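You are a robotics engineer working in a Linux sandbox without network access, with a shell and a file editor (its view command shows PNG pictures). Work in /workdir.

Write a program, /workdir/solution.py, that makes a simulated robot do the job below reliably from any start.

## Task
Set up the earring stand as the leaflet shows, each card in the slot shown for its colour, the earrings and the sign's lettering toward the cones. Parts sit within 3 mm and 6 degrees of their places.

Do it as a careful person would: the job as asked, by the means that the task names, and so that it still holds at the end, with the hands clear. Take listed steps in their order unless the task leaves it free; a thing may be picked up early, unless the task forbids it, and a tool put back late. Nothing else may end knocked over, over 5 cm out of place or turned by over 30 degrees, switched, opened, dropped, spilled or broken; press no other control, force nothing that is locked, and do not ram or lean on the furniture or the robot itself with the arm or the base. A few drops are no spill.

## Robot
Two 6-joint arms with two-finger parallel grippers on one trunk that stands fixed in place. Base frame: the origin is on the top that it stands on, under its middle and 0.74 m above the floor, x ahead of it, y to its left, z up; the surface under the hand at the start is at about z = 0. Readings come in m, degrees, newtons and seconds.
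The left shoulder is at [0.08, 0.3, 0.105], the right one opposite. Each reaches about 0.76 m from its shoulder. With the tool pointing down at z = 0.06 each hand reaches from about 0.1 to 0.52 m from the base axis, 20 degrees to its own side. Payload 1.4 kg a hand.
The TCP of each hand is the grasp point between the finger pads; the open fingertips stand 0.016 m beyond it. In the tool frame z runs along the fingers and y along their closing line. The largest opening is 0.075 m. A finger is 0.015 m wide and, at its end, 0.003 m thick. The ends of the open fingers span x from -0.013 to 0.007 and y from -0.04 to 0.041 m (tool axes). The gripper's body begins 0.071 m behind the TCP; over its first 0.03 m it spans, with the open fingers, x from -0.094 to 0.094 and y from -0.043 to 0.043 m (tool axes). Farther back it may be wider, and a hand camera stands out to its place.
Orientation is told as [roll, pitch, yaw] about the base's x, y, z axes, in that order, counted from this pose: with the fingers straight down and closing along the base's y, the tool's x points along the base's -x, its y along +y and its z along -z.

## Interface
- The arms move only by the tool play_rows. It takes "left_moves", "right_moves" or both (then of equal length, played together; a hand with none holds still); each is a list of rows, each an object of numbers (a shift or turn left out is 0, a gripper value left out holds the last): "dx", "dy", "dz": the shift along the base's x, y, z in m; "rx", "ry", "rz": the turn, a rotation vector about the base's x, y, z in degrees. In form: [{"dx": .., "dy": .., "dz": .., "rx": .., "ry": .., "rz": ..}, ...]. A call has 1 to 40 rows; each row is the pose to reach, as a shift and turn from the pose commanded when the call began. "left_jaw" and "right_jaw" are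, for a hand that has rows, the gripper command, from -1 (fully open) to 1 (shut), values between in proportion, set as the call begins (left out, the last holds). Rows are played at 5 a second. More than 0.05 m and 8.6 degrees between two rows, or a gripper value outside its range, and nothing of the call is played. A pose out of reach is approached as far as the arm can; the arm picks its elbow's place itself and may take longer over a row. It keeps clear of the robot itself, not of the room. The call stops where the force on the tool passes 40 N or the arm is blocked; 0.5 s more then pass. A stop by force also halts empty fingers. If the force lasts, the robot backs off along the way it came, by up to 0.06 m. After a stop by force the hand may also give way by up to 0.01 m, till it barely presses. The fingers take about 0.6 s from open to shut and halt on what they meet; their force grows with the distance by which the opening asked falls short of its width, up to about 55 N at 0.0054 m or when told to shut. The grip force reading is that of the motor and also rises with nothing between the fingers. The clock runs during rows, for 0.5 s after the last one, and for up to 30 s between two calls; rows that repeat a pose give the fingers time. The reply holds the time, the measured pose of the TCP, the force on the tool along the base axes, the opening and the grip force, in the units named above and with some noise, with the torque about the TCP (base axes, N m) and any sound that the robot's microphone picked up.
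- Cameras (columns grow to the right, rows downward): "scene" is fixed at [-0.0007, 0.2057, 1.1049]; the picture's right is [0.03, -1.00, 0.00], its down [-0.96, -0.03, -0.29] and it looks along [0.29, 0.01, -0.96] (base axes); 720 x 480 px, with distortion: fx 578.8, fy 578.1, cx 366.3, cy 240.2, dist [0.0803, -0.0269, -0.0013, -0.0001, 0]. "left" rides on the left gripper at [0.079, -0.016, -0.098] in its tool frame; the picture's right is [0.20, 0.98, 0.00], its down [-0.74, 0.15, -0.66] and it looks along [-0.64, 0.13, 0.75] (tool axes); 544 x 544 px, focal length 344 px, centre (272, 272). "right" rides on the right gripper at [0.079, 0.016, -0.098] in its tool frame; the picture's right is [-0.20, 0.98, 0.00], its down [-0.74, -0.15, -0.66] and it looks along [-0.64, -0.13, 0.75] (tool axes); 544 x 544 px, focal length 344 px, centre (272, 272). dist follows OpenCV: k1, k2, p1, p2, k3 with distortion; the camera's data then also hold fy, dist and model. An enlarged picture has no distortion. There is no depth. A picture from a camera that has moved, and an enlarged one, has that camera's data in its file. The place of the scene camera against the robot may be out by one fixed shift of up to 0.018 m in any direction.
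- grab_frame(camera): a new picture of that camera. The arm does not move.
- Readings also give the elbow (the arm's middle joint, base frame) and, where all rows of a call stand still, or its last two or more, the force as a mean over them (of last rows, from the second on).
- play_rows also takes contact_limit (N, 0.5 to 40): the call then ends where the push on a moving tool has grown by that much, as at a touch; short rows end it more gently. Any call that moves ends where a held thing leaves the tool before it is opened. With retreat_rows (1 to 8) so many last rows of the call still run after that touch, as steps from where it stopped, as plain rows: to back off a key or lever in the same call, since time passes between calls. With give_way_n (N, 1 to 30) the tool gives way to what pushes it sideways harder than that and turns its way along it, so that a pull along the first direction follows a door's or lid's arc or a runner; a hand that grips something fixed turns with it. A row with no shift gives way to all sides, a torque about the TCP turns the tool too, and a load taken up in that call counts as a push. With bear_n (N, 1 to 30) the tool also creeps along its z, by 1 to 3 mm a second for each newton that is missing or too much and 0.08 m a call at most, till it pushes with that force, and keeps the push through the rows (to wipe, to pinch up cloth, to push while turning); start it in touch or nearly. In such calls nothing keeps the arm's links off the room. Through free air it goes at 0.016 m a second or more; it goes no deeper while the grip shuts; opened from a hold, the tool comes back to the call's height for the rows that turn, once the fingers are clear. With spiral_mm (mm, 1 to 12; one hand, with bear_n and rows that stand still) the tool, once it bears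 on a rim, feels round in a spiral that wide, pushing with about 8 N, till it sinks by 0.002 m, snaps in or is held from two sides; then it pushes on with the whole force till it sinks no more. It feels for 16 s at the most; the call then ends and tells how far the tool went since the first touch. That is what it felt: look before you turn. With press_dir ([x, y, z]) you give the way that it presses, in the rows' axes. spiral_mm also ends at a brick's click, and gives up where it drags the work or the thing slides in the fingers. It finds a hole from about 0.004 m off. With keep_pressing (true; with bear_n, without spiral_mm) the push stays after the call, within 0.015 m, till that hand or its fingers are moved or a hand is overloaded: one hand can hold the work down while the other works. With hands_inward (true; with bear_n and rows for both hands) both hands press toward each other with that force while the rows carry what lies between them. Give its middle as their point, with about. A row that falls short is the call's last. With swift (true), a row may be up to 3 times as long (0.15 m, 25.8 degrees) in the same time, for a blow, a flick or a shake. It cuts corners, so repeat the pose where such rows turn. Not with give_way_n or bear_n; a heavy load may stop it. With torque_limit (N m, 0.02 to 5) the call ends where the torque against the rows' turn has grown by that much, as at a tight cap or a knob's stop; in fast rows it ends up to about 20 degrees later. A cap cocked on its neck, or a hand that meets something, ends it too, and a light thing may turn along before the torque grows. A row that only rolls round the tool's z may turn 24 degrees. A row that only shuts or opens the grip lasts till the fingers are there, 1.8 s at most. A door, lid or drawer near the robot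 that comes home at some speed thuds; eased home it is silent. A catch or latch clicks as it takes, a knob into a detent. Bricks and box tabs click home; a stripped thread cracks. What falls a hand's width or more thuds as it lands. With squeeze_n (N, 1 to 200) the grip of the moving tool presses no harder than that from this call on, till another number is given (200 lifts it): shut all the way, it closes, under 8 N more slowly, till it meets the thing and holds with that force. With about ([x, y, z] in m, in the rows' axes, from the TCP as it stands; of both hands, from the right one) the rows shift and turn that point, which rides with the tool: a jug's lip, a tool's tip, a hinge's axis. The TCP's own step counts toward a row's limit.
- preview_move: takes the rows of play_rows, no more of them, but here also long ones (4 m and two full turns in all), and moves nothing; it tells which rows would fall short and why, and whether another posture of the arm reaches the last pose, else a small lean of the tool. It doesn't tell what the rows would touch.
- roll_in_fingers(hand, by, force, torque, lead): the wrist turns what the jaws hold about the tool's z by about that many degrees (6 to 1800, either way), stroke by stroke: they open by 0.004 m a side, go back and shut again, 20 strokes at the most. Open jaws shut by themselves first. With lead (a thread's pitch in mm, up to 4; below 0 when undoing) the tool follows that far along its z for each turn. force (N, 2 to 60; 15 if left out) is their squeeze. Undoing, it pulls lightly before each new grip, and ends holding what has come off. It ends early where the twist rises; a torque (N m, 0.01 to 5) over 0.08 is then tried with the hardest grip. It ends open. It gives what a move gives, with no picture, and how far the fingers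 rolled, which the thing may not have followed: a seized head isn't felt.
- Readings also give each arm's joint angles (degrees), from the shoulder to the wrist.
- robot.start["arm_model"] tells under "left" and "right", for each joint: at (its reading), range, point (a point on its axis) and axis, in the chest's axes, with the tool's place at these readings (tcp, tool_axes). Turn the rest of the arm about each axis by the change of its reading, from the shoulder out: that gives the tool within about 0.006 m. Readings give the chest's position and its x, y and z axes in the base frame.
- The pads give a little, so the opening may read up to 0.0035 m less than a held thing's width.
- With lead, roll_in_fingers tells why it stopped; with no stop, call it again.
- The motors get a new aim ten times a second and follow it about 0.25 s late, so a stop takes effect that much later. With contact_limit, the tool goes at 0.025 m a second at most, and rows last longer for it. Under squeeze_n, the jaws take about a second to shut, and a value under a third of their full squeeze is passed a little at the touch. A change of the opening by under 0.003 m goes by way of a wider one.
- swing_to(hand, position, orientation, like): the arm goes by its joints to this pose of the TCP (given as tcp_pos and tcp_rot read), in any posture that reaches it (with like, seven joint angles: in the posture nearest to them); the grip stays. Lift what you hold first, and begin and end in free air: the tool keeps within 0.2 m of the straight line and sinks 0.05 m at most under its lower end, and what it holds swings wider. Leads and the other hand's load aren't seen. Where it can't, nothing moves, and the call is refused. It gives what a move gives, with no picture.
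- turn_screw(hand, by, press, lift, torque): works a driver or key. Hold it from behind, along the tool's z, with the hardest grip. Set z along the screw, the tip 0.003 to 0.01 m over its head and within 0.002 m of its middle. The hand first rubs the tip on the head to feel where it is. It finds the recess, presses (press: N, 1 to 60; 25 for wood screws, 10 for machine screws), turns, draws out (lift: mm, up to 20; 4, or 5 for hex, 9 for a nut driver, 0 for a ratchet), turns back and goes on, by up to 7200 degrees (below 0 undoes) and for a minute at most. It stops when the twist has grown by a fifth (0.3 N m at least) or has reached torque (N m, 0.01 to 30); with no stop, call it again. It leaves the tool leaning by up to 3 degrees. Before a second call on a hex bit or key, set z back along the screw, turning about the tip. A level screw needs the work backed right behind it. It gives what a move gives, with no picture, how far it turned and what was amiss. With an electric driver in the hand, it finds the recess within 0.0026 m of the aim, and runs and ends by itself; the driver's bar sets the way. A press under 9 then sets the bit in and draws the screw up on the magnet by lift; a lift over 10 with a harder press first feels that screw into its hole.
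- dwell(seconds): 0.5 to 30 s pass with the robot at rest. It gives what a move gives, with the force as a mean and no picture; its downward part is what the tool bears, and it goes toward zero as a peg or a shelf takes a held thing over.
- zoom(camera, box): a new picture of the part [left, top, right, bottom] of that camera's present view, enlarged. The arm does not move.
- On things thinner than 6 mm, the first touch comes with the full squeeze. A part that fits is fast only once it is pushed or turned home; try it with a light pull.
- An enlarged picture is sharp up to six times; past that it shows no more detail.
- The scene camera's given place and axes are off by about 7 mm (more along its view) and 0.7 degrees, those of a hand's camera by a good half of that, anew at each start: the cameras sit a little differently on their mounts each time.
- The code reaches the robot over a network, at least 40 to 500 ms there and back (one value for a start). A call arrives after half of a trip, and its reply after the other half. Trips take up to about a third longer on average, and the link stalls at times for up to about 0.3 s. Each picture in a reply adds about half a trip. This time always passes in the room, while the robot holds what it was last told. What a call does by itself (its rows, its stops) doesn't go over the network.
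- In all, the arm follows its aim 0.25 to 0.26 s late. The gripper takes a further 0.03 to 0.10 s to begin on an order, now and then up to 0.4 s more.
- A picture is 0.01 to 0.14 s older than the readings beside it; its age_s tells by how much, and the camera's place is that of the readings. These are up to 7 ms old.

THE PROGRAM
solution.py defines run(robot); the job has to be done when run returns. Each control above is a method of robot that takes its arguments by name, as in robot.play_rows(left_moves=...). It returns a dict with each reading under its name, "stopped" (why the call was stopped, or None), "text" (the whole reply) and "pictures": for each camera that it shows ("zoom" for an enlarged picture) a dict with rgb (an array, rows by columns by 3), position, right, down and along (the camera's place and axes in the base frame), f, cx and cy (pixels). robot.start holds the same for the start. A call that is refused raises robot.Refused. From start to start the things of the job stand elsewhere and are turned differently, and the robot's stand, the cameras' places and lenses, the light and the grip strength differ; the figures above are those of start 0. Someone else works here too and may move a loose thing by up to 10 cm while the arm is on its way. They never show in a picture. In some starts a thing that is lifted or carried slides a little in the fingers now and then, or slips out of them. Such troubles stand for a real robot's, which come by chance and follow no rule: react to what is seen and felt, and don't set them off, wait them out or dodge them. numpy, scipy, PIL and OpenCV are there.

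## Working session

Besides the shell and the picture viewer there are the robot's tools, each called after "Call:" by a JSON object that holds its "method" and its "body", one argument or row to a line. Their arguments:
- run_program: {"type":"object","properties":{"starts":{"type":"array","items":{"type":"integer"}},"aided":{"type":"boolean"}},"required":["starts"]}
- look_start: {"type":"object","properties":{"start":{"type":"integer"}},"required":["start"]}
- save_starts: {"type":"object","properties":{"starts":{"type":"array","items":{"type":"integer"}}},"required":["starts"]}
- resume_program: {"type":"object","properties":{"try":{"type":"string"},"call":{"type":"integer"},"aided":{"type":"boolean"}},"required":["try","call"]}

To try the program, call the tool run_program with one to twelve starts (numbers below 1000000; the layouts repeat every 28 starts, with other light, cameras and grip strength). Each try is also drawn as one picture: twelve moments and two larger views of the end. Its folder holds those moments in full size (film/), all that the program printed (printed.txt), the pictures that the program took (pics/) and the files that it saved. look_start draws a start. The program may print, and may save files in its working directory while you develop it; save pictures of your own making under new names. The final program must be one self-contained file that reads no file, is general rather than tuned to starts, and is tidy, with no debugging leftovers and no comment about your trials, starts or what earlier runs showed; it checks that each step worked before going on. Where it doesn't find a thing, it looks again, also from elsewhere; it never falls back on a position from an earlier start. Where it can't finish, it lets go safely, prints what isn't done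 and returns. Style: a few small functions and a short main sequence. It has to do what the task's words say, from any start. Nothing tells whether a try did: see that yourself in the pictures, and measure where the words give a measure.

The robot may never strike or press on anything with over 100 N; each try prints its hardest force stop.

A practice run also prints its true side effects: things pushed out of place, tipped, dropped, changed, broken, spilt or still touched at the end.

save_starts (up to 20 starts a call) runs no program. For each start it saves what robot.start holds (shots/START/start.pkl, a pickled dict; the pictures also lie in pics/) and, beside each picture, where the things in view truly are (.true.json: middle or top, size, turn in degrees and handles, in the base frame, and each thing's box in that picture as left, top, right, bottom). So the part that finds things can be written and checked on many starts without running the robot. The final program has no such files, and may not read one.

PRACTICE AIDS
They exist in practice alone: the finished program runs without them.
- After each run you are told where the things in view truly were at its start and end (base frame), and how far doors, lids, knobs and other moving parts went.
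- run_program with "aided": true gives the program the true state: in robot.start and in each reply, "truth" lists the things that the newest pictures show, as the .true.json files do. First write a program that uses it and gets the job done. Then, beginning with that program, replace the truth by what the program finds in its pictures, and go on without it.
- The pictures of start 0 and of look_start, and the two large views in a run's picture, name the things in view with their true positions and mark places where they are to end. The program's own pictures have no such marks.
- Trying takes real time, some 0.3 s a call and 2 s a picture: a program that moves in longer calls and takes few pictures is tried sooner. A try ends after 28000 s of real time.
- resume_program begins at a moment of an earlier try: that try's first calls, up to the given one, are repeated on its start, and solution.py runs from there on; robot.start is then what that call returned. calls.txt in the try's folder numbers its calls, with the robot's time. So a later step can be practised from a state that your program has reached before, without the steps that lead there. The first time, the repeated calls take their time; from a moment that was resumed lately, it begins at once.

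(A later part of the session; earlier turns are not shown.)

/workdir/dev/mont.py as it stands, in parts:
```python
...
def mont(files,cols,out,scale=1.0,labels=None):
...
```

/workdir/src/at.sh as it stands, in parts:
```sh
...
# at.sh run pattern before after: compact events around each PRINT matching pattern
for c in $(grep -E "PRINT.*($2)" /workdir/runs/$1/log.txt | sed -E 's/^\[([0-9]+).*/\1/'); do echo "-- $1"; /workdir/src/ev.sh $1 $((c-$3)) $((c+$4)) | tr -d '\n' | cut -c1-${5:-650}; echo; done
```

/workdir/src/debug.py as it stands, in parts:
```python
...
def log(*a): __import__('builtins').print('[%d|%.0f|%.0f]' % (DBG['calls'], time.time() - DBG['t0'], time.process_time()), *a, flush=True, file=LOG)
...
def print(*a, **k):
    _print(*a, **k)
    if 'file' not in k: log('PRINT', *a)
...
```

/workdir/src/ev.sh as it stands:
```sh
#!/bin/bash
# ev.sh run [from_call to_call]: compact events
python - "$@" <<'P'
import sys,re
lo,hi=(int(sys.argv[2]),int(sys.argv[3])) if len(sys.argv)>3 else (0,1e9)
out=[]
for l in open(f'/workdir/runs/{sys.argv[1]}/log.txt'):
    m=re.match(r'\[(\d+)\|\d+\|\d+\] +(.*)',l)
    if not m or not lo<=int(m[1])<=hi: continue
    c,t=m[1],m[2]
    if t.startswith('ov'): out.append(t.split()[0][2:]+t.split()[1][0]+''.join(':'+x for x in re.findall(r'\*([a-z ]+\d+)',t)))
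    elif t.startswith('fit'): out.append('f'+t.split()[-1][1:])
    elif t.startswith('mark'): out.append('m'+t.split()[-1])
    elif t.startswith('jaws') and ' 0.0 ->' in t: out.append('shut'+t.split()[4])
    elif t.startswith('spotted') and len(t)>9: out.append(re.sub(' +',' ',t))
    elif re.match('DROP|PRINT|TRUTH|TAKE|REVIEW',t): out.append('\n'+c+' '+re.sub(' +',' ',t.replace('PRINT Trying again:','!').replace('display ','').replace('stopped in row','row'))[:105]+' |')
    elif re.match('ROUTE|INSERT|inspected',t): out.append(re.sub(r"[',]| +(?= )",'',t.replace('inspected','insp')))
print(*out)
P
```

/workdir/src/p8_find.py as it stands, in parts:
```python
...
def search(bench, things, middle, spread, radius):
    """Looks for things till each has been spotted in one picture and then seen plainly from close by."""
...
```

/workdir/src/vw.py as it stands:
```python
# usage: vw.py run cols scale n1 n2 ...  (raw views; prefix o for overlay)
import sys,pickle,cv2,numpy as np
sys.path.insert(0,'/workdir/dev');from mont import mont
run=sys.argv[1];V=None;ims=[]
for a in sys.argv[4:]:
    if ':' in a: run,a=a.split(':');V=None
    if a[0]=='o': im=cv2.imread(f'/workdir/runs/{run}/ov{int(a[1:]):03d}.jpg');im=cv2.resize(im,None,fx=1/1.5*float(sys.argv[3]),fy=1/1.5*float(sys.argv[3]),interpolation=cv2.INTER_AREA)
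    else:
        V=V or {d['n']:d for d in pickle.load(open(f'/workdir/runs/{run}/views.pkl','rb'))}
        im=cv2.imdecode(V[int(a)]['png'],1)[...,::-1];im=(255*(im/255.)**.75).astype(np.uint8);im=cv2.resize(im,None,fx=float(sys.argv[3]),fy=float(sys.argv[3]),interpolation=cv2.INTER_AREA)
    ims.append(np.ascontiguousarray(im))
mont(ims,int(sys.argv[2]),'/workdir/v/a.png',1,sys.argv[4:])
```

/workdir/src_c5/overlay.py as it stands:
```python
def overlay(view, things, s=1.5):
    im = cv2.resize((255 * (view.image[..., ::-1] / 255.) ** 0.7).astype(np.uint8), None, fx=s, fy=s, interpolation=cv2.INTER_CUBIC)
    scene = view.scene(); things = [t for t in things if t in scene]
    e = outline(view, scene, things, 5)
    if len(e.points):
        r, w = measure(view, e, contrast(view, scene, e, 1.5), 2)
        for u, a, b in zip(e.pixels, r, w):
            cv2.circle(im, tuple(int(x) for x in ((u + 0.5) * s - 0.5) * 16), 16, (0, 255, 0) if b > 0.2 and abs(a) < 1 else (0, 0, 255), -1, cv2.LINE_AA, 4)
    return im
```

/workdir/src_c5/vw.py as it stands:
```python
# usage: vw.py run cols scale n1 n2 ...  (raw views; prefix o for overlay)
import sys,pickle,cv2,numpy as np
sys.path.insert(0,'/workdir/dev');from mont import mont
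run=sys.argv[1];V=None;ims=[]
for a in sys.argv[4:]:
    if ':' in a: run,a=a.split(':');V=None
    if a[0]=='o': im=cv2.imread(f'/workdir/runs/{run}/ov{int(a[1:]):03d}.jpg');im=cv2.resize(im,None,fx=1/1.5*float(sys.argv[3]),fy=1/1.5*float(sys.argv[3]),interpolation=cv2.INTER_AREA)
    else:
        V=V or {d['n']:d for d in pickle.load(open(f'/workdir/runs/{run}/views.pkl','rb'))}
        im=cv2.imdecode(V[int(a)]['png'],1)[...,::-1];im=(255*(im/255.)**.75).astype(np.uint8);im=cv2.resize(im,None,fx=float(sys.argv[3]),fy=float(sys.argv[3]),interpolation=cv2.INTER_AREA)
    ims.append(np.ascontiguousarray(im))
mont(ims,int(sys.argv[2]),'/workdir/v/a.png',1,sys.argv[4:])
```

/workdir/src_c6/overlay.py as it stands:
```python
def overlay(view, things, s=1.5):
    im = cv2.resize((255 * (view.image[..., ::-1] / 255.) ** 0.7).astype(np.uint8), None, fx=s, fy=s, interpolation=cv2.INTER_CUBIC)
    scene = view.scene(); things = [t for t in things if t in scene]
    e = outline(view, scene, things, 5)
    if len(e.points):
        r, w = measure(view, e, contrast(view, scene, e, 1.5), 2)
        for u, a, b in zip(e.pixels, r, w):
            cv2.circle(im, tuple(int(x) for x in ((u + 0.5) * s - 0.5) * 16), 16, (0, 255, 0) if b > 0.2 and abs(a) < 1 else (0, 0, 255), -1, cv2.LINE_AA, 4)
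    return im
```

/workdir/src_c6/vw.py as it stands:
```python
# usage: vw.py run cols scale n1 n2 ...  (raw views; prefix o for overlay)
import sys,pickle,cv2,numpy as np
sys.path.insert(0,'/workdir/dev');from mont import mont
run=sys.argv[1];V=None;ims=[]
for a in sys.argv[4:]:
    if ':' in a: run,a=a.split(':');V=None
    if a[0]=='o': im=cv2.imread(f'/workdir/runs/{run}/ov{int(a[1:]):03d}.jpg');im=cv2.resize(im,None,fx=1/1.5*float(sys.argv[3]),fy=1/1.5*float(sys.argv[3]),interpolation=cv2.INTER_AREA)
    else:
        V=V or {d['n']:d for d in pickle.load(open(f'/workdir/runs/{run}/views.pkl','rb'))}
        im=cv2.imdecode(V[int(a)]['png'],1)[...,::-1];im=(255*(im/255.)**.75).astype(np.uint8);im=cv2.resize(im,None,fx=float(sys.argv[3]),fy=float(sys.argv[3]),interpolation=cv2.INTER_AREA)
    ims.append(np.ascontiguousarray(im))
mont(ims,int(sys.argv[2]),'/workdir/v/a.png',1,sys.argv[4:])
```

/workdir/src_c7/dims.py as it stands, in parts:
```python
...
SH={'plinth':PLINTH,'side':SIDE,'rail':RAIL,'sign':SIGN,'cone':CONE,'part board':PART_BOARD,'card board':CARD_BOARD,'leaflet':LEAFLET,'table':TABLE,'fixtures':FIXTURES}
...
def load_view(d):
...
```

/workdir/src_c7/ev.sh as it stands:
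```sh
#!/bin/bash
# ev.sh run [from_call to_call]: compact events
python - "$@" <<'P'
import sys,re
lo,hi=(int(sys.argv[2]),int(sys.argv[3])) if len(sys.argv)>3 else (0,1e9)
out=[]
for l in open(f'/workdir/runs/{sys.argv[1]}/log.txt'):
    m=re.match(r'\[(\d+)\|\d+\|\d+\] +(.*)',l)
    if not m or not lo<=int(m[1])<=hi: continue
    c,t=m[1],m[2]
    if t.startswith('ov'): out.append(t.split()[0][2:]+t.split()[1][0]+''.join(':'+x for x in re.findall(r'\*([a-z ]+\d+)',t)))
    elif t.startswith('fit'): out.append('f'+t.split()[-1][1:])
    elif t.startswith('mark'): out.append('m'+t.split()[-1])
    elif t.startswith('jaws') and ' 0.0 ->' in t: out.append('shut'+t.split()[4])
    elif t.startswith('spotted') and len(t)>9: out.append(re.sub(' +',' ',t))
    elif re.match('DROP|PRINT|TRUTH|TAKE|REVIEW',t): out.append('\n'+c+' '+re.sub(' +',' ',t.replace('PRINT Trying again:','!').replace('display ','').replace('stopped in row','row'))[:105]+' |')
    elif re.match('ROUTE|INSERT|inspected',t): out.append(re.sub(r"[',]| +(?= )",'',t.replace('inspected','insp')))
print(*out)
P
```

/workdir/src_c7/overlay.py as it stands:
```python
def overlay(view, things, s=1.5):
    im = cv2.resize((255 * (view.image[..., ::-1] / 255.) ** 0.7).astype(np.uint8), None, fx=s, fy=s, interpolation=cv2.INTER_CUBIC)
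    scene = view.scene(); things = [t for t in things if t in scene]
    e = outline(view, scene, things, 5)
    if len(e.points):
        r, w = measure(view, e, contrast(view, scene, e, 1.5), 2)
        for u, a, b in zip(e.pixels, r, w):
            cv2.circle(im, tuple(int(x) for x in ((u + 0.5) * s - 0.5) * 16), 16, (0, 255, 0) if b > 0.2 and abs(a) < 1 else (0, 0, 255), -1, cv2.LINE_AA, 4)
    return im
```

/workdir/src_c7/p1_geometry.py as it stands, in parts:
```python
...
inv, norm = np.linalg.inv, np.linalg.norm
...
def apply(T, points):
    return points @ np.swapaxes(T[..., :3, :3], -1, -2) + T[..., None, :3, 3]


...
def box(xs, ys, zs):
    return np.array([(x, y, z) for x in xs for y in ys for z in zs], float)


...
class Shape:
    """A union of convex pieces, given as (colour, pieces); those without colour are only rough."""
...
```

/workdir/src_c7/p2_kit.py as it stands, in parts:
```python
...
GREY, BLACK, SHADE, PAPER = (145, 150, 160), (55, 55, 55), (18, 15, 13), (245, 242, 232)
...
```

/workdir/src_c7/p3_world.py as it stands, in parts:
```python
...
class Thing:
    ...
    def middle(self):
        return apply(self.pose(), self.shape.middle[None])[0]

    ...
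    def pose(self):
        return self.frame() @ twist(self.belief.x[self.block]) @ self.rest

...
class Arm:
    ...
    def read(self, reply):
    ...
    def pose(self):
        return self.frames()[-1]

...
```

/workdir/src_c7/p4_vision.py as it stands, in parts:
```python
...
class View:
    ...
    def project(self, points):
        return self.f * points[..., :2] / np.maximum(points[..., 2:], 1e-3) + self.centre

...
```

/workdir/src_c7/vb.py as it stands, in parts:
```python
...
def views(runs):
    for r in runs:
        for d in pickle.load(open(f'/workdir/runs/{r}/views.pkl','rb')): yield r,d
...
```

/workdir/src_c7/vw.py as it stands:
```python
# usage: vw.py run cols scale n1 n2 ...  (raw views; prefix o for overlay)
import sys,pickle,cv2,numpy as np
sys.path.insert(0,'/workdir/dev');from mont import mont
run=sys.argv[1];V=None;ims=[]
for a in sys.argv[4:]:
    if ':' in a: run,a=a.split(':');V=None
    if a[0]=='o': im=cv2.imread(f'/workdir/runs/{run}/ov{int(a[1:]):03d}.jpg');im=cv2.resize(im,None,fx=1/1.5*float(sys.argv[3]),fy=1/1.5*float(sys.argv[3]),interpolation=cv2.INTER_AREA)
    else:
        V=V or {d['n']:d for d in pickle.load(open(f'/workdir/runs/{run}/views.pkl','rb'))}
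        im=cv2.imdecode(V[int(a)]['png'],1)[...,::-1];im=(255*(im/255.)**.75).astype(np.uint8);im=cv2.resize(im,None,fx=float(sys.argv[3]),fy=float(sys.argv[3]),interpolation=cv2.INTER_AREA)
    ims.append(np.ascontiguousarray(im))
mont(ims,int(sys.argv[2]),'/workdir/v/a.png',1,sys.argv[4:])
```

```bash
cd /workdir; cat > src/ins.sh <<'E'
#!/bin/bash
# ins.sh run from to : rubs and looks
awk -F'[][|]' -v a=$2 -v b=$3 '$2>=a && $2<=b' /workdir/runs/$1/log.txt | grep -E "rub|ov[0-9]|TAKE|PRINT|ROUTE|jaws" | sed -E 's/^\[([0-9]+)\|[0-9]+\|[0-9]+\] +/\1 /; s/ (card|part|cone|yell|blue|oran|red |whit|gree|pink|blac|sign)[0-9]+//g; s/ err \[[^]]*\]//; s/ op [0-9.]+//; s/ +/ /g' | cut -c1-${4:-110}
E
chmod +x src/ins.sh; for s in 111 98 87 100; do grep -h "go in" runs/020_start$s/log.txt; done; c=$(grep -h "go in" runs/020_start98/log.txt | sed -E 's/^\[([0-9]+).*/\1/'); src/ins.sh 020_start98 $((c-42)) $((c+22))
```

```text
[437|1945|214] PRINT Trying again: the sign didn't go in
[388|1880|204] PRINT Trying again: the sign didn't go in
[292|1416|155] PRINT Trying again: the black card didn't go in
[229|1298|162] PRINT Trying again: the rail didn't go in
346 ov129 left *sign92 
348 ov130 left plin99 side83 rail89 rail97 *sign97 rel [12.6 -2.4 57.1 -0.5 4.2 -4.1]
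349 ov131 scene plin93 side93 side94 rail90 rail80 rel [15.9 -3.1 57.1 -1.2 -1.6 -3.3]
351 ov132 left plin97 side81 rail94 rail86 *sign100 rel [ 2.6 -0.8 23.6 -0.3 -2.4 -0.5]
352 ov133 scene plin83 side98 side98 rail93 rail80 rel [ 2.6 -0.8 23.5 -0.3 -2.4 -0.5]
355 l 10 rub F [-0.3, -1.3, 0.0] rel [ 4.8 2.3 18.5 0.9 -1.6 -0.2] 
358 l 24 rub F [-1.4, -0.2, 2.1] rel [ 5.4 0.4 17.7 0.7 -1.8 -0.4] 
360 ov134 left plin98 side53 rail86 rail87 *sign100 rel [ 5.4 -0.4 23.4 0.5 -1.8 -0.5]
361 ov135 scene plin88 side41 side59 rail79 rail84 rel [ 5.4 -0.4 23.4 0.5 -1.8 -0.5]
363 l 10 rub F [0.2, -0.3, 1.3] rel [ 3.8 0.8 18.6 0.9 -1.5 -0.4] 
367 l 24 rub F [0.6, -0.4, 1.6] rel [ 3.1 0.6 19. 0.5 -1.3 -0.2] 
369 ov136 left plin98 side77 rail89 rail87 *sign100 rel [ 3.6 -1.4 25.3 0.2 -1.4 -0.6]
370 ov137 scene plin87 side47 side72 rail90 rail79 rel [ 3.6 -1.4 25.3 0.2 -1.4 -0.6]
373 l 10 rub F [0.6, -0.8, 1.6] rel [ 4.6 1.8 18.7 1.1 -1.7 -0.3] 
377 l 24 rub F [-0.2, -0.6, 2.2] rel [ 5.4 1.7 18.4 0.8 -1.7 -0.3] 
379 ov138 left plin94 side60 rail94 rail88 *sign97 rel [ 4.2 1.7 23.4 0.6 -1.6 -0.2]
380 ov139 scene plin87 side37 side65 rail87 rail79 rel [ 4.2 1.7 23.4 0.6 -1.6 -0.2]
383 l 10 rub F [0.2, -0.6, 0.9] rel [ 4.4 0.9 18.2 0.8 -1.4 -0.2] 
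387 l 24 rub F [0.3, 0.8, 1.6] rel [ 4.2 1.1 18.4 0.5 -1.5 -0.6] 
388 PRINT Trying again: the sign didn't go in
389 ov140 left plin97 side49 rail90 rail80 *sign97 
390 jaws r 53.9 -> 53.9 0.2
392 ov141 scene *plin95 side96 side100 rail88 rail84 
392 ROUTE sign ['left', 'right'] 7.3
393 TAKE sign right at [40. 0. 8.] z [-0.7 0. -0.7] x [ 0.7 -0. -0.7]
394 jaws r 30.0 -> 29.9 0.1
396 ov142 right *sign84 
400 jaws r 0.0 -> 3.4 42.7
401 jaws l 30.0 -> 30.1 0.1
405 ov143 right plin100 side98 side92 rail97 rail91 *sign96 rel [ 5.1 -16.8 46.6 -1.6 -1.2 -1.9]
406 ov144 scene plin92 side98 side99 rail90 rail85 rel [ 5.3 -16.6 46.7 -1.3 -1.1 -2. ]
408 ov145 right side89 side96 rail63 *sign99 rel [ 0.8 -0.1 24.8 -0.1 -0.2 -0.2]
409 ov146 scene *plin96 side98 side98 rail87 rail84 rel [ 0.9 -0.1 24.7 -0. -0.2 -0.2]
```

```bash
cd /workdir; awk -F'[][|]' '$2>=336 && $2<=362' runs/020_start98/log.txt | grep -E "TAKE|glide|follow|ROUTE" | sed -E 's/^\[([0-9]+)\|[0-9]+\|[0-9]+\] +/\1 /; s/ +/ /g' | cut -c1-130; src/ins.sh 020_start111 398 412 | grep -E "rub|left|right"; src/ins.sh 020_start87 250 268| grep -E "rub|left|right"; src/ins.sh 020_start100 186 204| grep -E "rub|left|right";  cd src;  export OMP_NUM_THREADS=1; python vw.py 020_start98 3 0.9 o132 o134 o135
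```

```text
337 r 6 follow err [-0.6 0.1 0.1] F [0.0, -0.5, 0.2] op 27.9 rel [-0.4 -0.1 -0.4 -0. -0. 0.1] 
338 ROUTE sign ['left'] 5.4
339 r 25 follow err [-0.4 1. 0.7] F [-1.2, 0.5, 0.1] op 27.9 rel [-0.4 0.2 -0.3 4.5 -0. 0.1] 
339 TAKE sign left at [ 0. 0. 40.] z [ 0.5 0. -0.9] x [ 0.9 -0. 0.5]
341 l 19 follow err [-0.2 1.5 0.6] F [-2.3, -1.1, 0.2] op 29.9 
343 l 10 follow err [-0.2 1.1 0.7] F [-0.4, -0.1, 0.3] op 29.9 
345 l 5 glide err [ 0.2 -0.7 -1.3] F [-0.7, -1.1, -1.5] op 3.2 
347 l 21 follow err [-0.3 0.4 -2.1] F [-0.9, 1.0, -1.1] op 3.2 rel [16.5 4.8 57.2 8.4 -2.6 -3.3] 
350 l 9 follow err [ 0.1 0.2 -0.4] F [-0.1, 0.2, 1.0] op 3.2 rel [ 0.5 -0.8 24.6 -0.3 0.2 -0.1] 
353 l 2 glide err [-0.5 -0.2 0.3] F [-1.0, -0.7, -1.3] op 3.2 rel [-0.8 0. 24.7 0.1 -0.1 0.2] 
354 l 1 glide err [ 0.1 0. -0.3] F [-0.2, 0.9, -1.2] op 3.2 rel [-0.1 -0. 23.8 -0.1 0.1 -0.1] 
356 l 1 glide err [ 1.2 0.2 -1. ] F [1.6, -1.5, 0.9] op 3.2 rel [ 4.9 2.8 23.5 0.7 -1.5 -0.3] 
357 l 1 glide err [-0.7 -1.2 -0.5] F [-2.6, -0.2, -3.2] op 3.2 rel [ 0.6 -0.3 23.6 0.1 0.2 -0.1] 
359 l 2 glide err [-0.3 -0.3 -1.2] F [-0.5, -0.6, -0.9] op 3.2 rel [ 5.3 -0.2 23.4 0.4 -1.7 -0.4] 
362 l 2 glide err [ 0.1 0. -0.1] F [-1.4, -0.4, -0.3] op 3.2 rel [ 0.4 -0.1 23.9 -0. -0.2 -0. ] 
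400 ov138 right side92 rail34 *sign94 rel [ 6.5 2.4 53.8 4.6 1.9 -0.6]
403 ov140 right side46 side97 rail83 *sign97 rel [ 0.9 -0.4 23.9 0.1 -0.4 -0.1]
407 r 10 rub F [-2.6, -1.8, -1.5] rel [-0. 1. 11.1 -0.2 -0.1 -0.1] 
408 r 5 rub F [0.1, 1.1, 0.5] rel [-1.5 0.6 9.6 0.5 0.7 0.1] 
411 r 24 rub F [-1.3, -0.3, -0.6] rel [-1.1 0.2 9.9 0.4 0.5 0.1] 
251 ov90 left *blac75 
255 ov91 left *blac67 
257 ov92 left side90 rail100 rail62 *blac93 rel [20. -3.6 51.6 -0.4 -3.3 -4.2]
260 ov94 left plin100 side91 rail56 rail78 *blac96 rel [ 0.1 -1. 17.1 -0.2 0.3 -0.1]
263 l 10 rub F [0.5, 0.9, 0.6] rel [ 0.1 -0.3 2.8 -0.2 -0.1 0. ] 
264 l 5 rub F [0.4, 0.5, 3.4] rel [ 3.6 -0.3 2.1 -0.3 -1.3 -0.1] 
267 l 24 rub F [-0.3, -0.1, 4.1] rel [ 3.6 -0.5 2.3 -0.4 -1.3 0.1] 
186 ov64 left *rail77 
188 ov65 left *rail68 
191 ov66 left *rail78 
193 ov67 left plin92 side99 rail100 *rail84 rel [ 1.4 -10.5 37.1 -1.7 0.7 -0.1]
196 ov69 left plin91 side93 rail90 *rail79 rel [-0. 0.7 17.2 0.4 0.4 -0.1]
200 l 10 rub F [-0.8, -0.8, -0.1] rel [ 0.3 0.3 4.8 0.1 -0.2 0. ] 
201 l 5 rub F [0.2, -1.6, 1.6] rel [-0.1 0.3 -0.2 -0. -0. -0. ] 
202 ov71 left plin86 side55 rail99 *rail91 rel [-0.9 0.4 3.1 0.1 1.6 -0.1]
```

View /workdir/v/a.png

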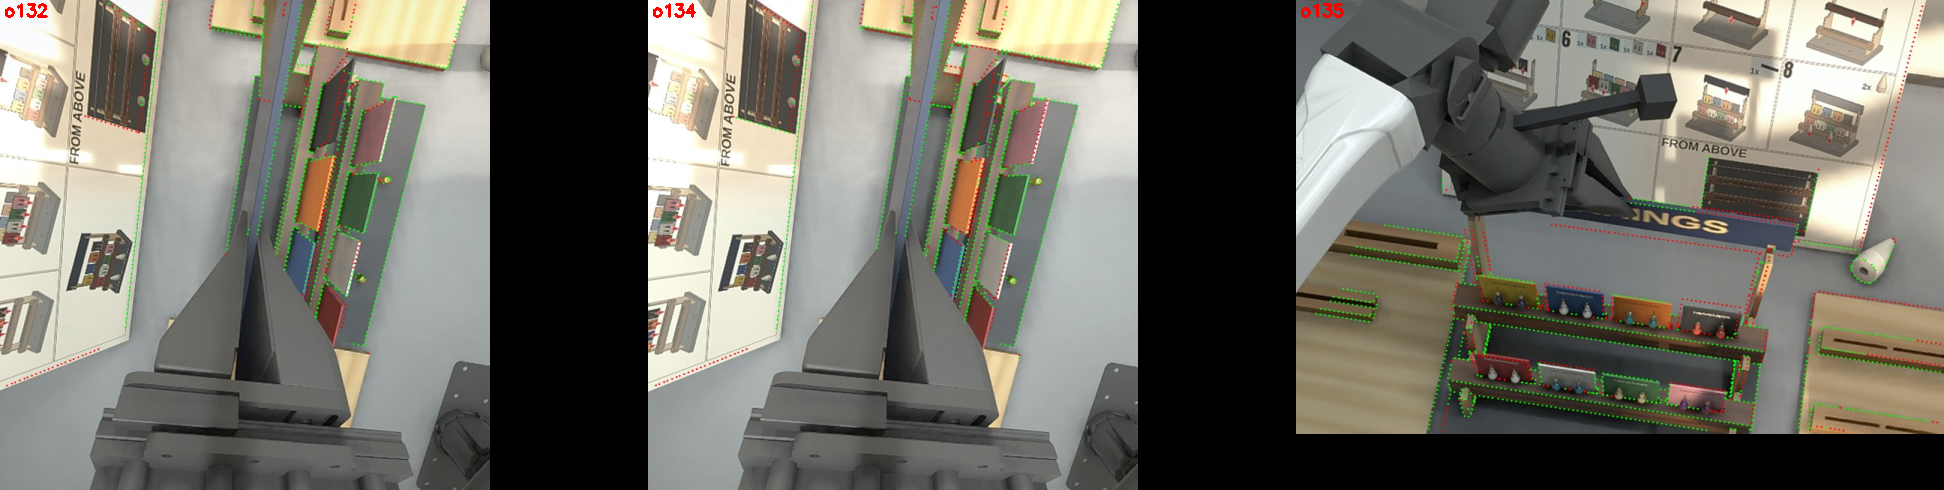

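```bash
cd /workdir; src/ins.sh 020_start100 203 250| grep -E "rub|left|right|ROUTE" | cut -c1-100; cd src;  export OMP_NUM_THREADS=1; python vw.py 020_start100 3 0.9 o71 o73 o74
```

```text
206 l 24 rub F [-0.3, -0.5, 1.9] rel [-0.5 -0.2 4.9 -0.6 -0. -0.1] 
208 ov72 left plin94 side97 rail93 *rail87 rel [-0.5 0.3 10.1 -0.5 0.2 -0.1]
210 l 10 rub F [-0.1, 0.0, 3.3] rel [-0.2 -0.1 4.7 -0.5 0.1 -0. ] 
213 l 24 rub F [0.6, -1.2, 1.9] rel [-1.8 -0.1 3.9 -0.5 0.4 -0.2] 
215 ov74 left plin93 side88 rail86 *rail86 rel [-1.4 0.2 11.8 -0.3 0.4 -0.2]
218 l 10 rub F [0.2, 0.1, 3.1] rel [-0.9 0. 4.2 -0.4 0.2 -0.2] 
220 l 24 rub F [1.0, -0.3, 2.6] rel [-0.1 -0.2 4.5 -0.5 0.1 -0.3] 
222 ov76 left plin97 side79 rail88 *rail88 rel [-0.1 0.3 9.6 -0.6 -0.2 -0.3]
226 l 10 rub F [0.0, 0.3, 3.3] rel [-0.1 0.2 3.7 -0.4 0. -0.2] 
228 l 24 rub F [-0.8, 3.0, 2.1] rel [-0.1 -0.1 3.8 -0.4 0.1 -0.1] 
230 ov78 left plin93 side93 rail83 *rail86 
236 ov80 right *plin80 side93 rail90 
236 ROUTE rail ['left'] 8.5
240 ov81 left plin89 side97 rail97 *rail98 rel [-2.7 -9.1 36.4 -2.6 -4.2 0.3]
243 ov83 left plin91 side98 rail100 *rail89 rel [-2.4 0. 18.8 -0. 2.2 -0.2]
247 l 10 rub F [0.1, 0.6, 0.8] rel [-0.2 -0. 8.5 -0. -0. -0.1] 
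248 l 5 rub F [-0.1, 0.5, 1.8] rel [-0.2 -0. 2.4 -0.1 -0. -0.1] 
249 l 5 rub F [0.5, 0.8, 1.0] rel [-0.3 -0.2 1.3 -0. -0.3 -0.2] 
250 ov85 left plin92 side93 rail97 *rail83 rel [-0.7 0.3 3. 0. 0.9 -0.2]
```

View /workdir/v/a.png

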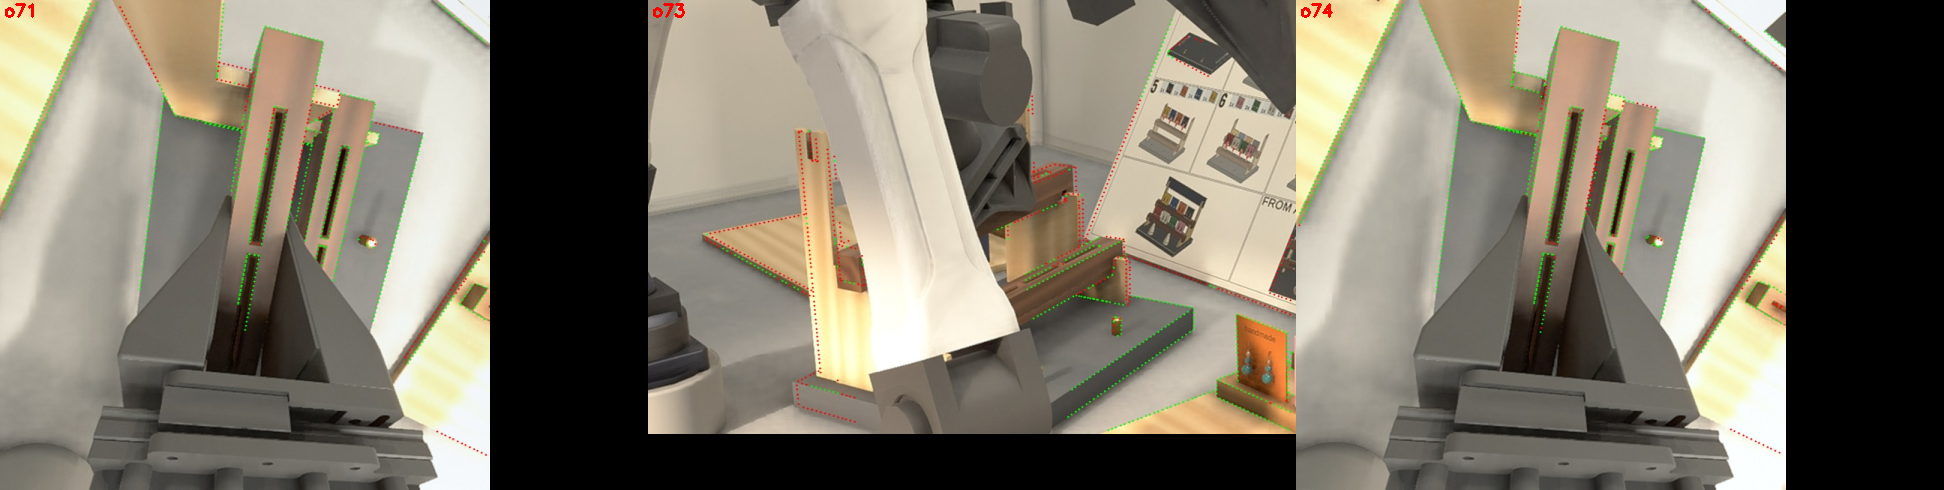

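```bash
cd /workdir; python - <<'E'
import re,glob
for d in sorted(glob.glob('runs/019_start*')):
    L=open(d+'/log.txt').read().split('\n')
    for i,l in enumerate(L):
        if re.search(r'\] DROP|PRINT.*left the tool',l):
            t=[x for x in L[i:i+60] if 'TRUTH' in x][:3]; ov=[re.search(r'ov(\d+)',x)[1] for x in L[i:i+40] if re.search(r' ov\d+ scene',x)][:2]
            nm=re.search(r'DROP (.*?) at (\[.*?\])',l)
            sel=[re.sub(r'.*TRUTH ','',x) for x in t if not nm or nm[1].split()[0] in x]
            sel=[re.sub(r'display |stepped |slotted |earring |ring |,|0\.(?=\d)','',x) for x in sel if not re.search(r' [0-6] \[',x) or 'cone' in x or 'rail' in x][:1]
            print(d[-2:],l.split('|')[0][1:],nm[1][:6] if nm else 'SLIP',ov,*sel)
E
```

```text
39 115 rail ['47', '48'] rail [294 615 022] -95.0 0 [009 035]
39 245 yellow ['86', '87'] yellow card [328 -112 022] -99.0 76 [009 035]
39 266 blue c ['91', '93'] blue card [333 -209 015] -90 105 [002 027]
39 287 orange ['97', '98'] orange card [288 136 025] 179.0 101 [015 036]
39 317 SLIP ['107', '108'] blue card [115 -004 005] 118.0 90 [0 009]
39 477 SLIP ['164', '165'] yellow card [466 -339 005] 165.0 90 [0 009]
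39 557 white  ['196', '197'] white card [31 -029 024] 67.0 76 [009 038]
39 575 green  ['201', '202'] green card [336 03 009] -82.0 92 [-007 024]
39 606 red ca ['209', '210'] red card [443 032 005] 2.0 90 [0 009]
39 770 SLIP ['263', '265'] red card [447 037 005] -4.0 90 [0 009]
39 943 sign ['318', '319'] sign [388 27 074] -125.0 117 [0 148]
41 390 orange ['147', '148'] orange card [368 008 016] -24.0 86 [005 027]
41 492 red ca ['179', '184'] red card [478 -072 012] -90 103 [0 023]
41 513 white  ['184', '185'] white card [398 -028 027] -34.0 83 [013 04]
41 839 SLIP ['292', '293'] white card [076 -127 011] 0 94 [0 022]
41 919 sign ['324', '325'] sign [425 078 05] -159.0 112 [004 096]
42 126 rail ['49', '50'] rail [256 131 035] 137.0 90 [022 048]
43 113 side ['48', '50'] side [27 042 05] 30 75 [022 078]
45 160 rail ['63', '64'] rail [379 366 011] -161.0 90 [0 022]
45 314 yellow ['103', '104'] yellow card [25 -001 014] -68.0 90 [009 018]
45 340 black  ['109', '110'] black card [501 -069 009] -146.0 94 [0 019]
45 564 red ca ['182', '183'] red card [482 2 005] 176.0 90 [0 009]
45 867 cone ['288', '289'] cone [598 -172 027] -12.0 0 [0 054]
51 191 yellow ['76', '77'] yellow card [293 -075 021] -74.0 78 [009 034]
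51 298 black  ['103'] black card [375 -129 02] -91.0 90 [015 025]
51 673 cone ['216', '217'] cone [15 -055 011] 128.0 104 [-014 035]
60 95 side ['37', '38'] side [366 268 043] -65.0 82 [02 066]
62 68 side ['28', '29'] side [377 217 045] -42.0 76 [01 079]
64 142 rail ['54', '55'] rail [339 25 06] 0 0 [047 073]
64 162 SLIP ['61', '62'] rail [341 511 02] -94.0 90 [009 031]
64 281 blue c ['96', '97'] blue card [445 -11 015] -90 76 [003 027]
64 303 orange ['101', '102'] orange card [296 -02 029] -119.0 60 [009 049]
64 329 black  ['107', '108'] black card [467 019 014] -34.0 90 [009 018]
64 587 white  ['178', '179'] white card [26 -009 014] -115.0 90 [009 018]
64 628 pink c ['191', '192'] pink card [407 014 028] -52.0 90 [023 032]
64 715 SLIP ['213', '214'] white card [215 085 011] 54.0 96 [0 022]
64 779 sign ['231', '232'] sign [424 237 123] -160 25 [046 2]
64 844 cone ['261', '262'] cone [167 -056 027] 1.0 0 [0 054]
66 360 pink c ['129', '130'] pink card [382 -128 013] -23.0 100 [002 024]
66 514 cone ['178', '179'] cone [281 -246 036] 163.0 0 [009 063]
68 67 side ['27', '28'] side [362 375 063] 1.0 72 [021 105]
74 188 blue c ['73', '74'] blue card [346 061 143] 67.0 108 [11 176]
74 254 orange ['102', '103'] orange card [305 -129 029] -17.0 90 [009 048]
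74 531 white  ['180', '181'] white card [402 -185 024] -91.0 123 [003 046]
74 551 green  ['186', '187'] green card [3 061 078] -142.0 90 [073 082]
74 634 pink c ['218', '220'] pink card [307 039 101] -114.0 50 [072 13]
```

```bash
cd /workdir/src;  export OMP_NUM_THREADS=1; python vw.py 019_start43 4 0.68 48 019_start60:37 019_start62:28 019_start68:27 019_start39:318 019_start41:324 019_start64:231 019_start42:49 019_start74:186 019_start74:218 019_start45:182 019_start64:107
```

```text
(no output)
```

View /workdir/v/a.png

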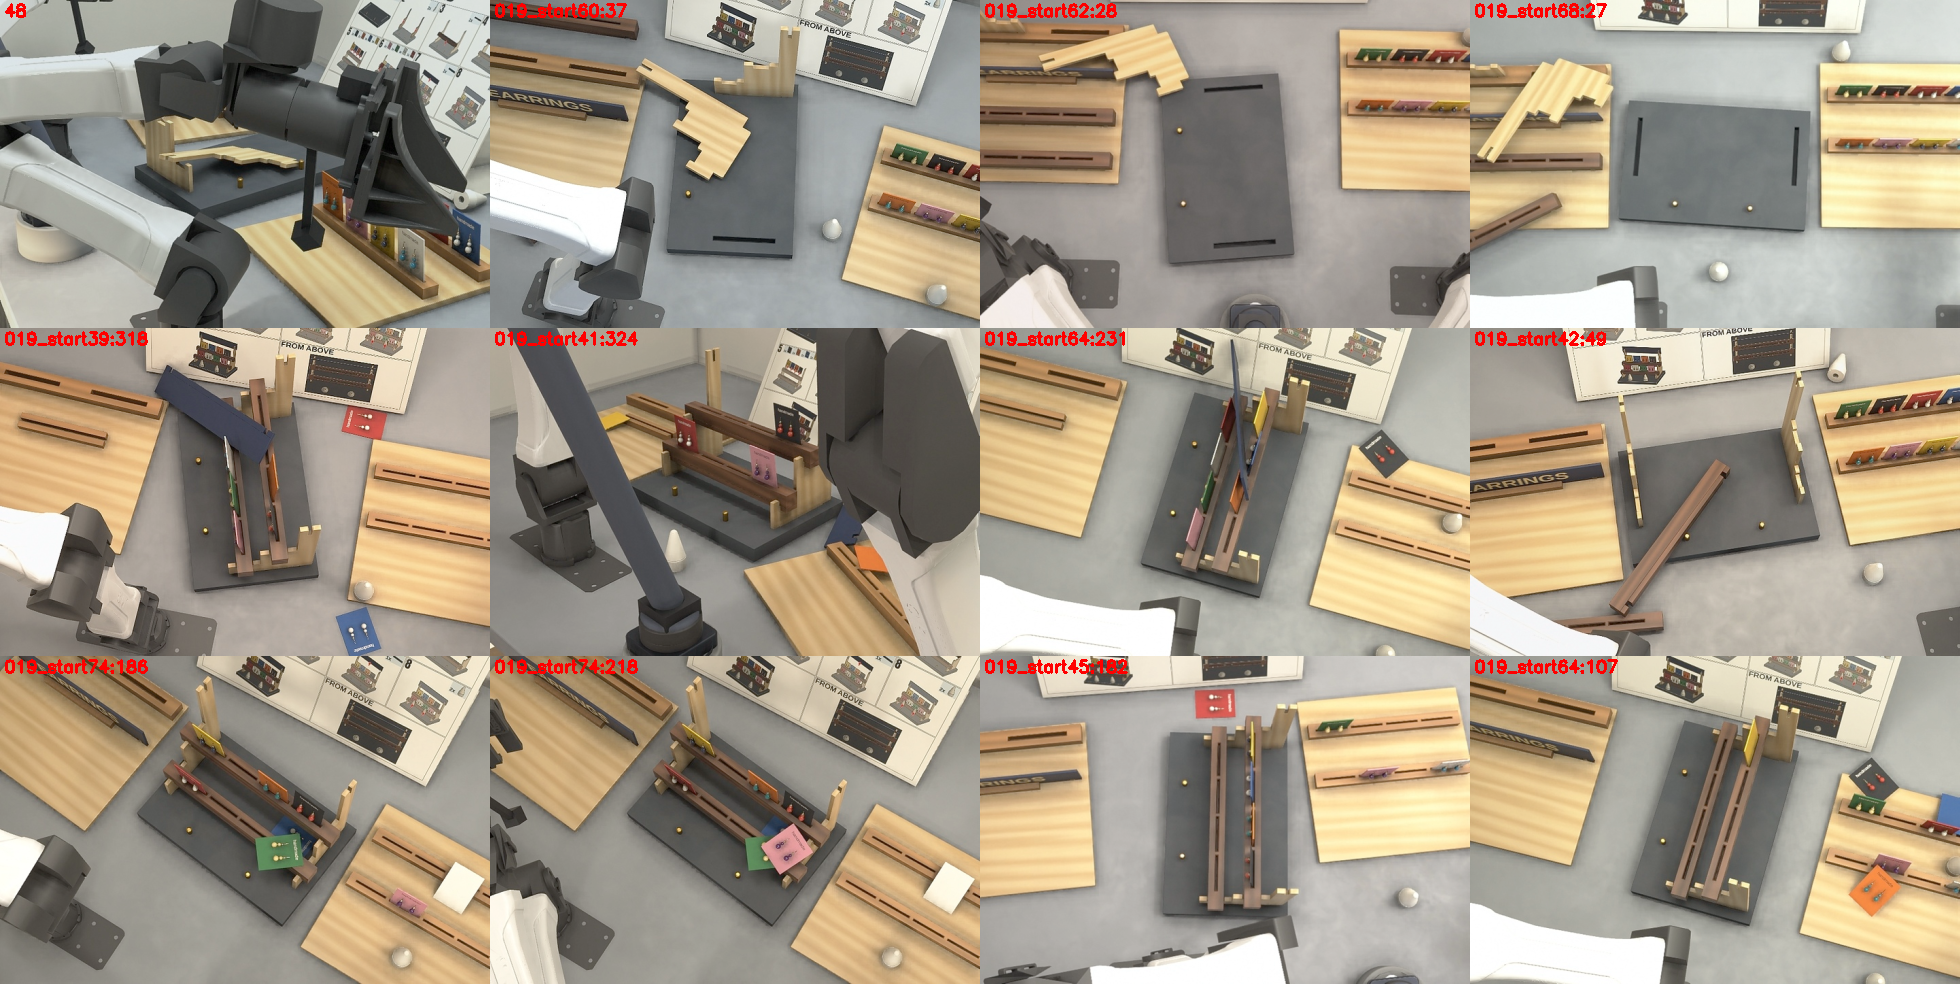

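```bash
cd /workdir; python - <<'E'
import glob,re
for d in sorted(glob.glob('runs/019_start*')+glob.glob('runs/020_start*')):
    L=open(d+'/log.txt').read().split('\n');out=[]
    for i,l in enumerate(L):
        m=re.search(r'jaws (\w) 0.0 -> (4[4-9]|6[0-5])\.\d',l)
        if not m: continue
        t=[x for x in L[max(0,i-12):i] if 'TAKE' in x]
        if not t or 'card' not in t[-1]: continue
        at=[float(v) for v in re.search(r'at \[(.*?)\]',t[-1])[1].split()];z=[float(v) for v in re.search(r' z \[(.*?)\]',t[-1])[1].split()]
        back=round(abs(at[1]/z[1])) if abs(z[1])>.2 else -1;rows=0;end='?'
        for x in L[i+1:]:
            k=re.search(r'\] +%s (\d+) (follow|glide|rub)'%m[1],x)
            if k: rows+=int(k[1])
            if 'left the tool' in x or 'matmul' in x or 'in the hand' in x: end='SLIP';break
            if 'DROP' in x: end='drop';break
            if re.search(r'jaws %s [1-9]'%m[1],x): end='ok';break
        out.append('%s/b%d/z%.1f/%drows/%s'%(m[2],back,abs(z[1]),rows,end))
    if out: print(d[5:],*out)
E
sed -n 88,175p src/p1_geometry.py
```

```text
019_start39 47/b11/z1.0/36rows/SLIP 47/b11/z0.9/31rows/ok 47/b11/z0.7/39rows/ok 47/b17/z1.0/126rows/SLIP 47/b11/z0.5/21rows/drop 47/b11/z0.7/16rows/drop 46/b11/z0.7/16rows/drop 47/b11/z0.5/53rows/ok 47/b17/z1.0/36rows/ok 62/b18/z0.7/72rows/ok
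019_start41 46/b11/z0.7/73rows/ok 47/b17/z0.9/48rows/SLIP
019_start45 47/b0/z0.9/42rows/ok 46/b18/z1.0/28rows/ok 63/b17/z0.9/543rows/ok 47/b11/z0.7/29rows/drop 47/b11/z0.5/105rows/ok 46/b9/z0.3/27rows/ok
019_start51 47/b11/z0.5/41rows/ok 47/b11/z0.9/107rows/ok 47/b11/z1.0/26rows/ok 47/b11/z0.9/32rows/ok 47/b11/z0.5/58rows/ok
019_start64 46/b11/z1.0/96rows/ok 47/b11/z1.0/33rows/ok 46/b17/z1.0/37rows/ok 47/b11/z0.5/57rows/ok 62/b11/z1.0/19rows/ok 46/b18/z1.0/31rows/SLIP 47/b18/z0.7/86rows/ok
019_start66 47/b17/z0.9/64rows/ok
019_start74 46/b11/z0.7/115rows/ok 62/b18/z0.7/38rows/ok 47/b11/z0.7/21rows/drop 47/b11/z0.9/69rows/ok
020_start103 46/b11/z1.0/45rows/ok
020_start104 46/b11/z0.5/82rows/ok 46/b9/z0.3/76rows/ok
020_start108 47/b11/z1.0/75rows/ok 46/b11/z0.5/56rows/ok
020_start110 47/b11/z0.7/63rows/ok 46/b11/z0.5/42rows/ok
020_start111 46/b11/z1.0/65rows/ok
020_start99 63/b11/z1.0/30rows/SLIP 63/b11/z0.5/62rows/ok 47/b11/z0.7/44rows/ok
def box(xs, ys, zs):
    return np.array([(x, y, z) for x in xs for y in ys for z in zs], float)


def span(middle, width):
    return middle - width / 2, middle + width / 2


def slot(x, y, length, width, top):
    """The dark mouth of a slot."""
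    return box(span(x, length), span(y, width), (top - 0.1, top + 0.05))


def lathe(profile, x=0, y=0, sides=16):
    angles = np.arange(sides) * 2 * np.pi / sides
    return np.array([(x + r * np.cos(a), y + r * np.sin(a), z) for r, z in profile for a in angles])


def carve(block, *cuts):
    """The boxes that are left of a block when the cuts are taken out."""
    pieces = [np.array(block, float)]
    for cut in np.array(cuts, float):
        rest = []
        for piece in pieces:
            if (piece[:, 0] >= cut[:, 1]).any() or (piece[:, 1] <= cut[:, 0]).any():
                rest.append(piece)
                continue
            for axis in (2, 1, 0):
                for end in (0, 1):
                    if (cut[axis, end] - piece[axis, end]) * (1 - 2 * end) > 0:
                        rest.append(piece.copy())
                        rest[-1][axis, 1 - end] = piece[axis, end] = cut[axis, end]
        pieces = rest
    return [box(*piece) for piece in pieces]


class Shape:
    """A union of convex pieces, given as (colour, pieces); those without colour are only rough."""

    def __init__(self, *groups):
        planes, colours, edges, corners, self.starts = [], [], [], [], []
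        for colour, pieces in groups:
            for points in pieces:
                points = np.array(points, float) * MM
                hull = ConvexHull(points)
                faces, normals = np.unique(hull.equations.round(6) + 0.0, axis=0), hull.equations[:, :3]
                self.starts.append(len(planes))
                planes += list(faces)
                colours += [colour or (np.nan,) * 3] * len(faces)
                corners += list(points)
                edges += [[*points[np.delete(hull.simplices[i], k)], normals[i], normals[j]]
                          for (i, k), j in np.ndenumerate(hull.neighbors)
                          if colour and j > i and normals[i] @ normals[j] < 0.9999]
        self.planes, self.colours = np.array(planes, np.float32), np.array(colours, float)
        self.edges, self.corners = np.reshape(edges, (-1, 4, 3)), np.array(corners)
        self.piece = np.searchsorted(self.starts, np.arange(len(planes)), "right") - 1
        self.low, self.high = self.corners.min(0), self.corners.max(0)
        self.middle, self.colour = (self.low + self.high) / 2, groups[0][0]
        self.grid = self.filling(np.max(self.high - self.low) / 12)

    def distance(self, points):
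        """A lower bound of each point's distance from the shape; below 0 inside."""
        heights = self.planes[:, :3] @ points.T.astype(np.float32) + self.planes[:, 3:]
        return np.maximum.reduceat(heights, self.starts).min(0)

    def filling(self, step):
        """Points that fill the shape, about a step apart."""
        grid = box(*[np.linspace(a, b, int((b - a) / step) + 3) for a, b in zip(self.low, self.high)])
        points = np.vstack([self.corners, grid[self.distance(grid) < 1e-5]])
        return points[np.unique((points / step * 2).round(), axis=0, return_index=True)[1]]

    def cast(self, origin, rays):
        """How far each ray goes till it meets the shape, and the face that it meets."""
        depth, face = np.full(len(rays), np.inf), np.zeros(len(rays), int)
        with np.errstate(all="ignore"):
            a, b = (self.low - origin) / rays, (self.high - origin) / rays
            near = np.maximum(np.minimum(a, b).max(1), 0) <= np.maximum(a, b).min(1)
            if near.any():
                slope = self.planes[:, :3] @ rays[near].T.astype(np.float32) + np.float32(1e-12)
                hit = -(self.planes @ np.r_[origin, 1]).astype(np.float32)[:, None] / slope
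                front = np.where(slope < 0, hit, -np.inf)
                enter = np.maximum.reduceat(front, self.starts)
                leave = np.minimum.reduceat(np.where(slope > 0, hit, np.inf), self.starts)
                enter[(enter > leave) | (enter < 0)] = np.inf
                depth[near] = enter.min(0)
                face[near] = np.where(self.piece[:, None] == enter.argmin(0), front, -np.inf).argmax(0)
        return depth, face
```

```bash
cd /workdir; src/ev.sh 019_start39 318 345 | tr -d '\n' | cut -c1-600; echo; src/ev.sh 019_start39 478 500 | tr -d '\n'| cut -c1-500; echo; src/ev.sh 019_start39 738 772 | tr -d '\n'| cut -c1-700; sed -n 1,30p src/dims.py
```

```text
107s:plin93 321 TRUTH blue card [0.115, -0.004, 0.005] 118.0 90 [0.0, 0.009] | 108s f.00 spotted blue card [113.6 -3.9 3. ] yaw 119 up -0.02 109r f.00 spotted blue card [114.9 -7.8 3.3] yaw -62 up -0.02 110r f.35 111r f.43 112s f.00 spotted blue card [113.6 -3.9 3.5] yaw -61 up 0.02 113r f.61 spotted blue card [120.9 -12.3 5.2] yaw 27 up 0.06 114r:blue29 f.72 spotted blue card [119.4 -10.8 5.7] yaw 23 up 0.26 115r:blue10 f.57 116s f.00 spotted blue card [113.6 -3.8 3.5] yaw -61 up 0.02 117r:blue100 f.00 spotted blue card [116.4 -5.7 1.1] yaw -61 up -0.07 118r:blue100:leaf100 f.43

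164s:plin94 481 TRUTH yellow card [0.466, -0.339, 0.005] 165.0 90 [0.0, 0.009] | 165s f.99 spotted yellow card [ 464.7 -333.8 5.8] yaw -15 up 0.00 166r:yell100 f.62 spotted yellow card [ 461.6 -332.1 4.5] yaw -105 up -0.00 167r:yell61 f.00 spotted yellow card [ 468. -338.5 -1.5] yaw -15 up -0.03 168r:yell100 f.00 spotted yellow card [ 468.6 -338.6 -1.3] yaw 165 up -0.02 169r:yell100 f.00 170s f.00 spotted yellow card [ 465.2 -334.3 4.6] yaw 165 up 0.00 171r f.71 spotted yellow card [ 462.3 -331.

252l:whit99 ROUTE green card [left right left] 47.4 ROUTE red card [right left] 38.2 740 TAKE red card right at [ 8.7 15.2 32. ] z [-0.5 -0.9 0. ] x [ 0.9 -0.5 0. ] | 253r:red 20 743 ! the red card isn't where it was | 254s:plin95 255r:red 75 insp red card True [441.1 32.7 4.4] yaw -178 up -0.03 256s f.00 spotted red card [439.5 34.8 6.2] yaw -178 up 0.08 257r:red 100:leaf100 f.94 spotted red card [442.7 31.1 6.3] yaw 1 up 0.11 258r:red 74:leaf57 f.77 spotted red card [438.7 31.8 3.1] yaw -177 up -0.06 259r:red 88:leaf50 f.99 spotted red card [440.8 36. 3.9] yaw 3 up -0.10 260r:red 76:leaf99 ROUTE green card [left right left] 45.4 ROUTE red card [left right left] 44.3 762 TAKE red card left 
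# usage: dims.py name reach runs...   per-plane offsets of a shape from saved views
exec(open('/workdir/src/fake.py').read())
SH={'plinth':PLINTH,'side':SIDE,'rail':RAIL,'sign':SIGN,'cone':CONE,'part board':PART_BOARD,'card board':CARD_BOARD,'leaflet':LEAFLET,'table':TABLE,'fixtures':FIXTURES}
SH.update({c+' card':s for c,s in CARDS.items()})
class FA:
    def __init__(s,sp): s.sp=sp
    def spheres(s): return s.sp
def load_view(d):
    B=Belief();cam=Thing(B,d['cam']).put(None,d['T'],np.zeros(6));arms=[FA(s) for s in d['spheres']];T=[];nf=0
    for n,P,par in d['things']:
        if n=='finger': sh=finger_shape(1-2*(nf%2));nf+=1
        elif n in SH: sh=SH[n]
        else: continue
        t=Thing(B,n,sh).put(None,P,np.zeros(6));t.par=par;T.append(t)
    if d['cam']!='scene':
        k=('left','right').index(d['cam']);m,r=arms[k].sp;arms[k]=FA((m[r>.035],r[r>.035]))
    img=d['rgb'] if 'rgb' in d else cv2.imdecode(d['png'],1)
    return View(dict(rgb=img,f=d['f'],cx=d['c'][0]+.5,cy=d['c'][1]+.5),cam,T,arms)
if __name__=='__main__':
    name,reach=sys.argv[1],float(sys.argv[2]);rows=[];keys={}
    for run in sys.argv[3:]:
      for d in pickle.load(open(run+'/views.pkl','rb')):
        v=load_view(d);sc=v.scene()
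        for t in v.things:
            if not (t.name==name or name=='card' and t.name.endswith(' card')): continue
            e=outline(v,sc,[t],4)
            if len(e.points)<30: continue
            off,w=measure(v,e,contrast(v,sc,e,1.5),reach)
            if (w>.2).mean()<.5: continue
            L=apply(inv(sc[t]),e.points);E=t.shape.edges;a,b=E[:,0],E[:,1]
```

```bash
cd /workdir/src; export OMP_NUM_THREADS=1; cat > /tmp/a.py <<'E'
import sys;__name__='x'
exec(open('/workdir/src/dims.py').read());exec(open('/workdir/src/overlay.py').read())
SH['table']=Shape((GREY,[box((-300,1000),(-1200,1200),(-30,-1))]))
ims=[]
for run,n,name in (('020_start111',49,'rail'),('020_start41',99,'rail'),('019_start39',257,'red card')):
    d=[d for d in pickle.load(open(f'/workdir/runs/{run}/views.pkl','rb')) if d['n']==n][0];v=load_view(d)
    t=min([t for t in v.things if t.name==name],key=lambda t:t.middle()[2]);print(t.middle()*1e3)
    c=v.project(apply(inv(v.camera.pose()),t.middle()[None]))[0]*3
    im=overlay(v,[x for x in v.things if x.name!='table'],3);x,y=np.clip(c.astype(int)-300,0,1632-600);ims.append(np.ascontiguousarray(im[y:y+600,x:x+600,::-1]))
mont(ims,3,'/workdir/v/a.png',1,['']*3)
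E
python /tmp/a.py
```

```text
[ 69.12 495.99  17.72]
[692.71 585.35  11.15]
[448.46  34.08  -2.12]
```

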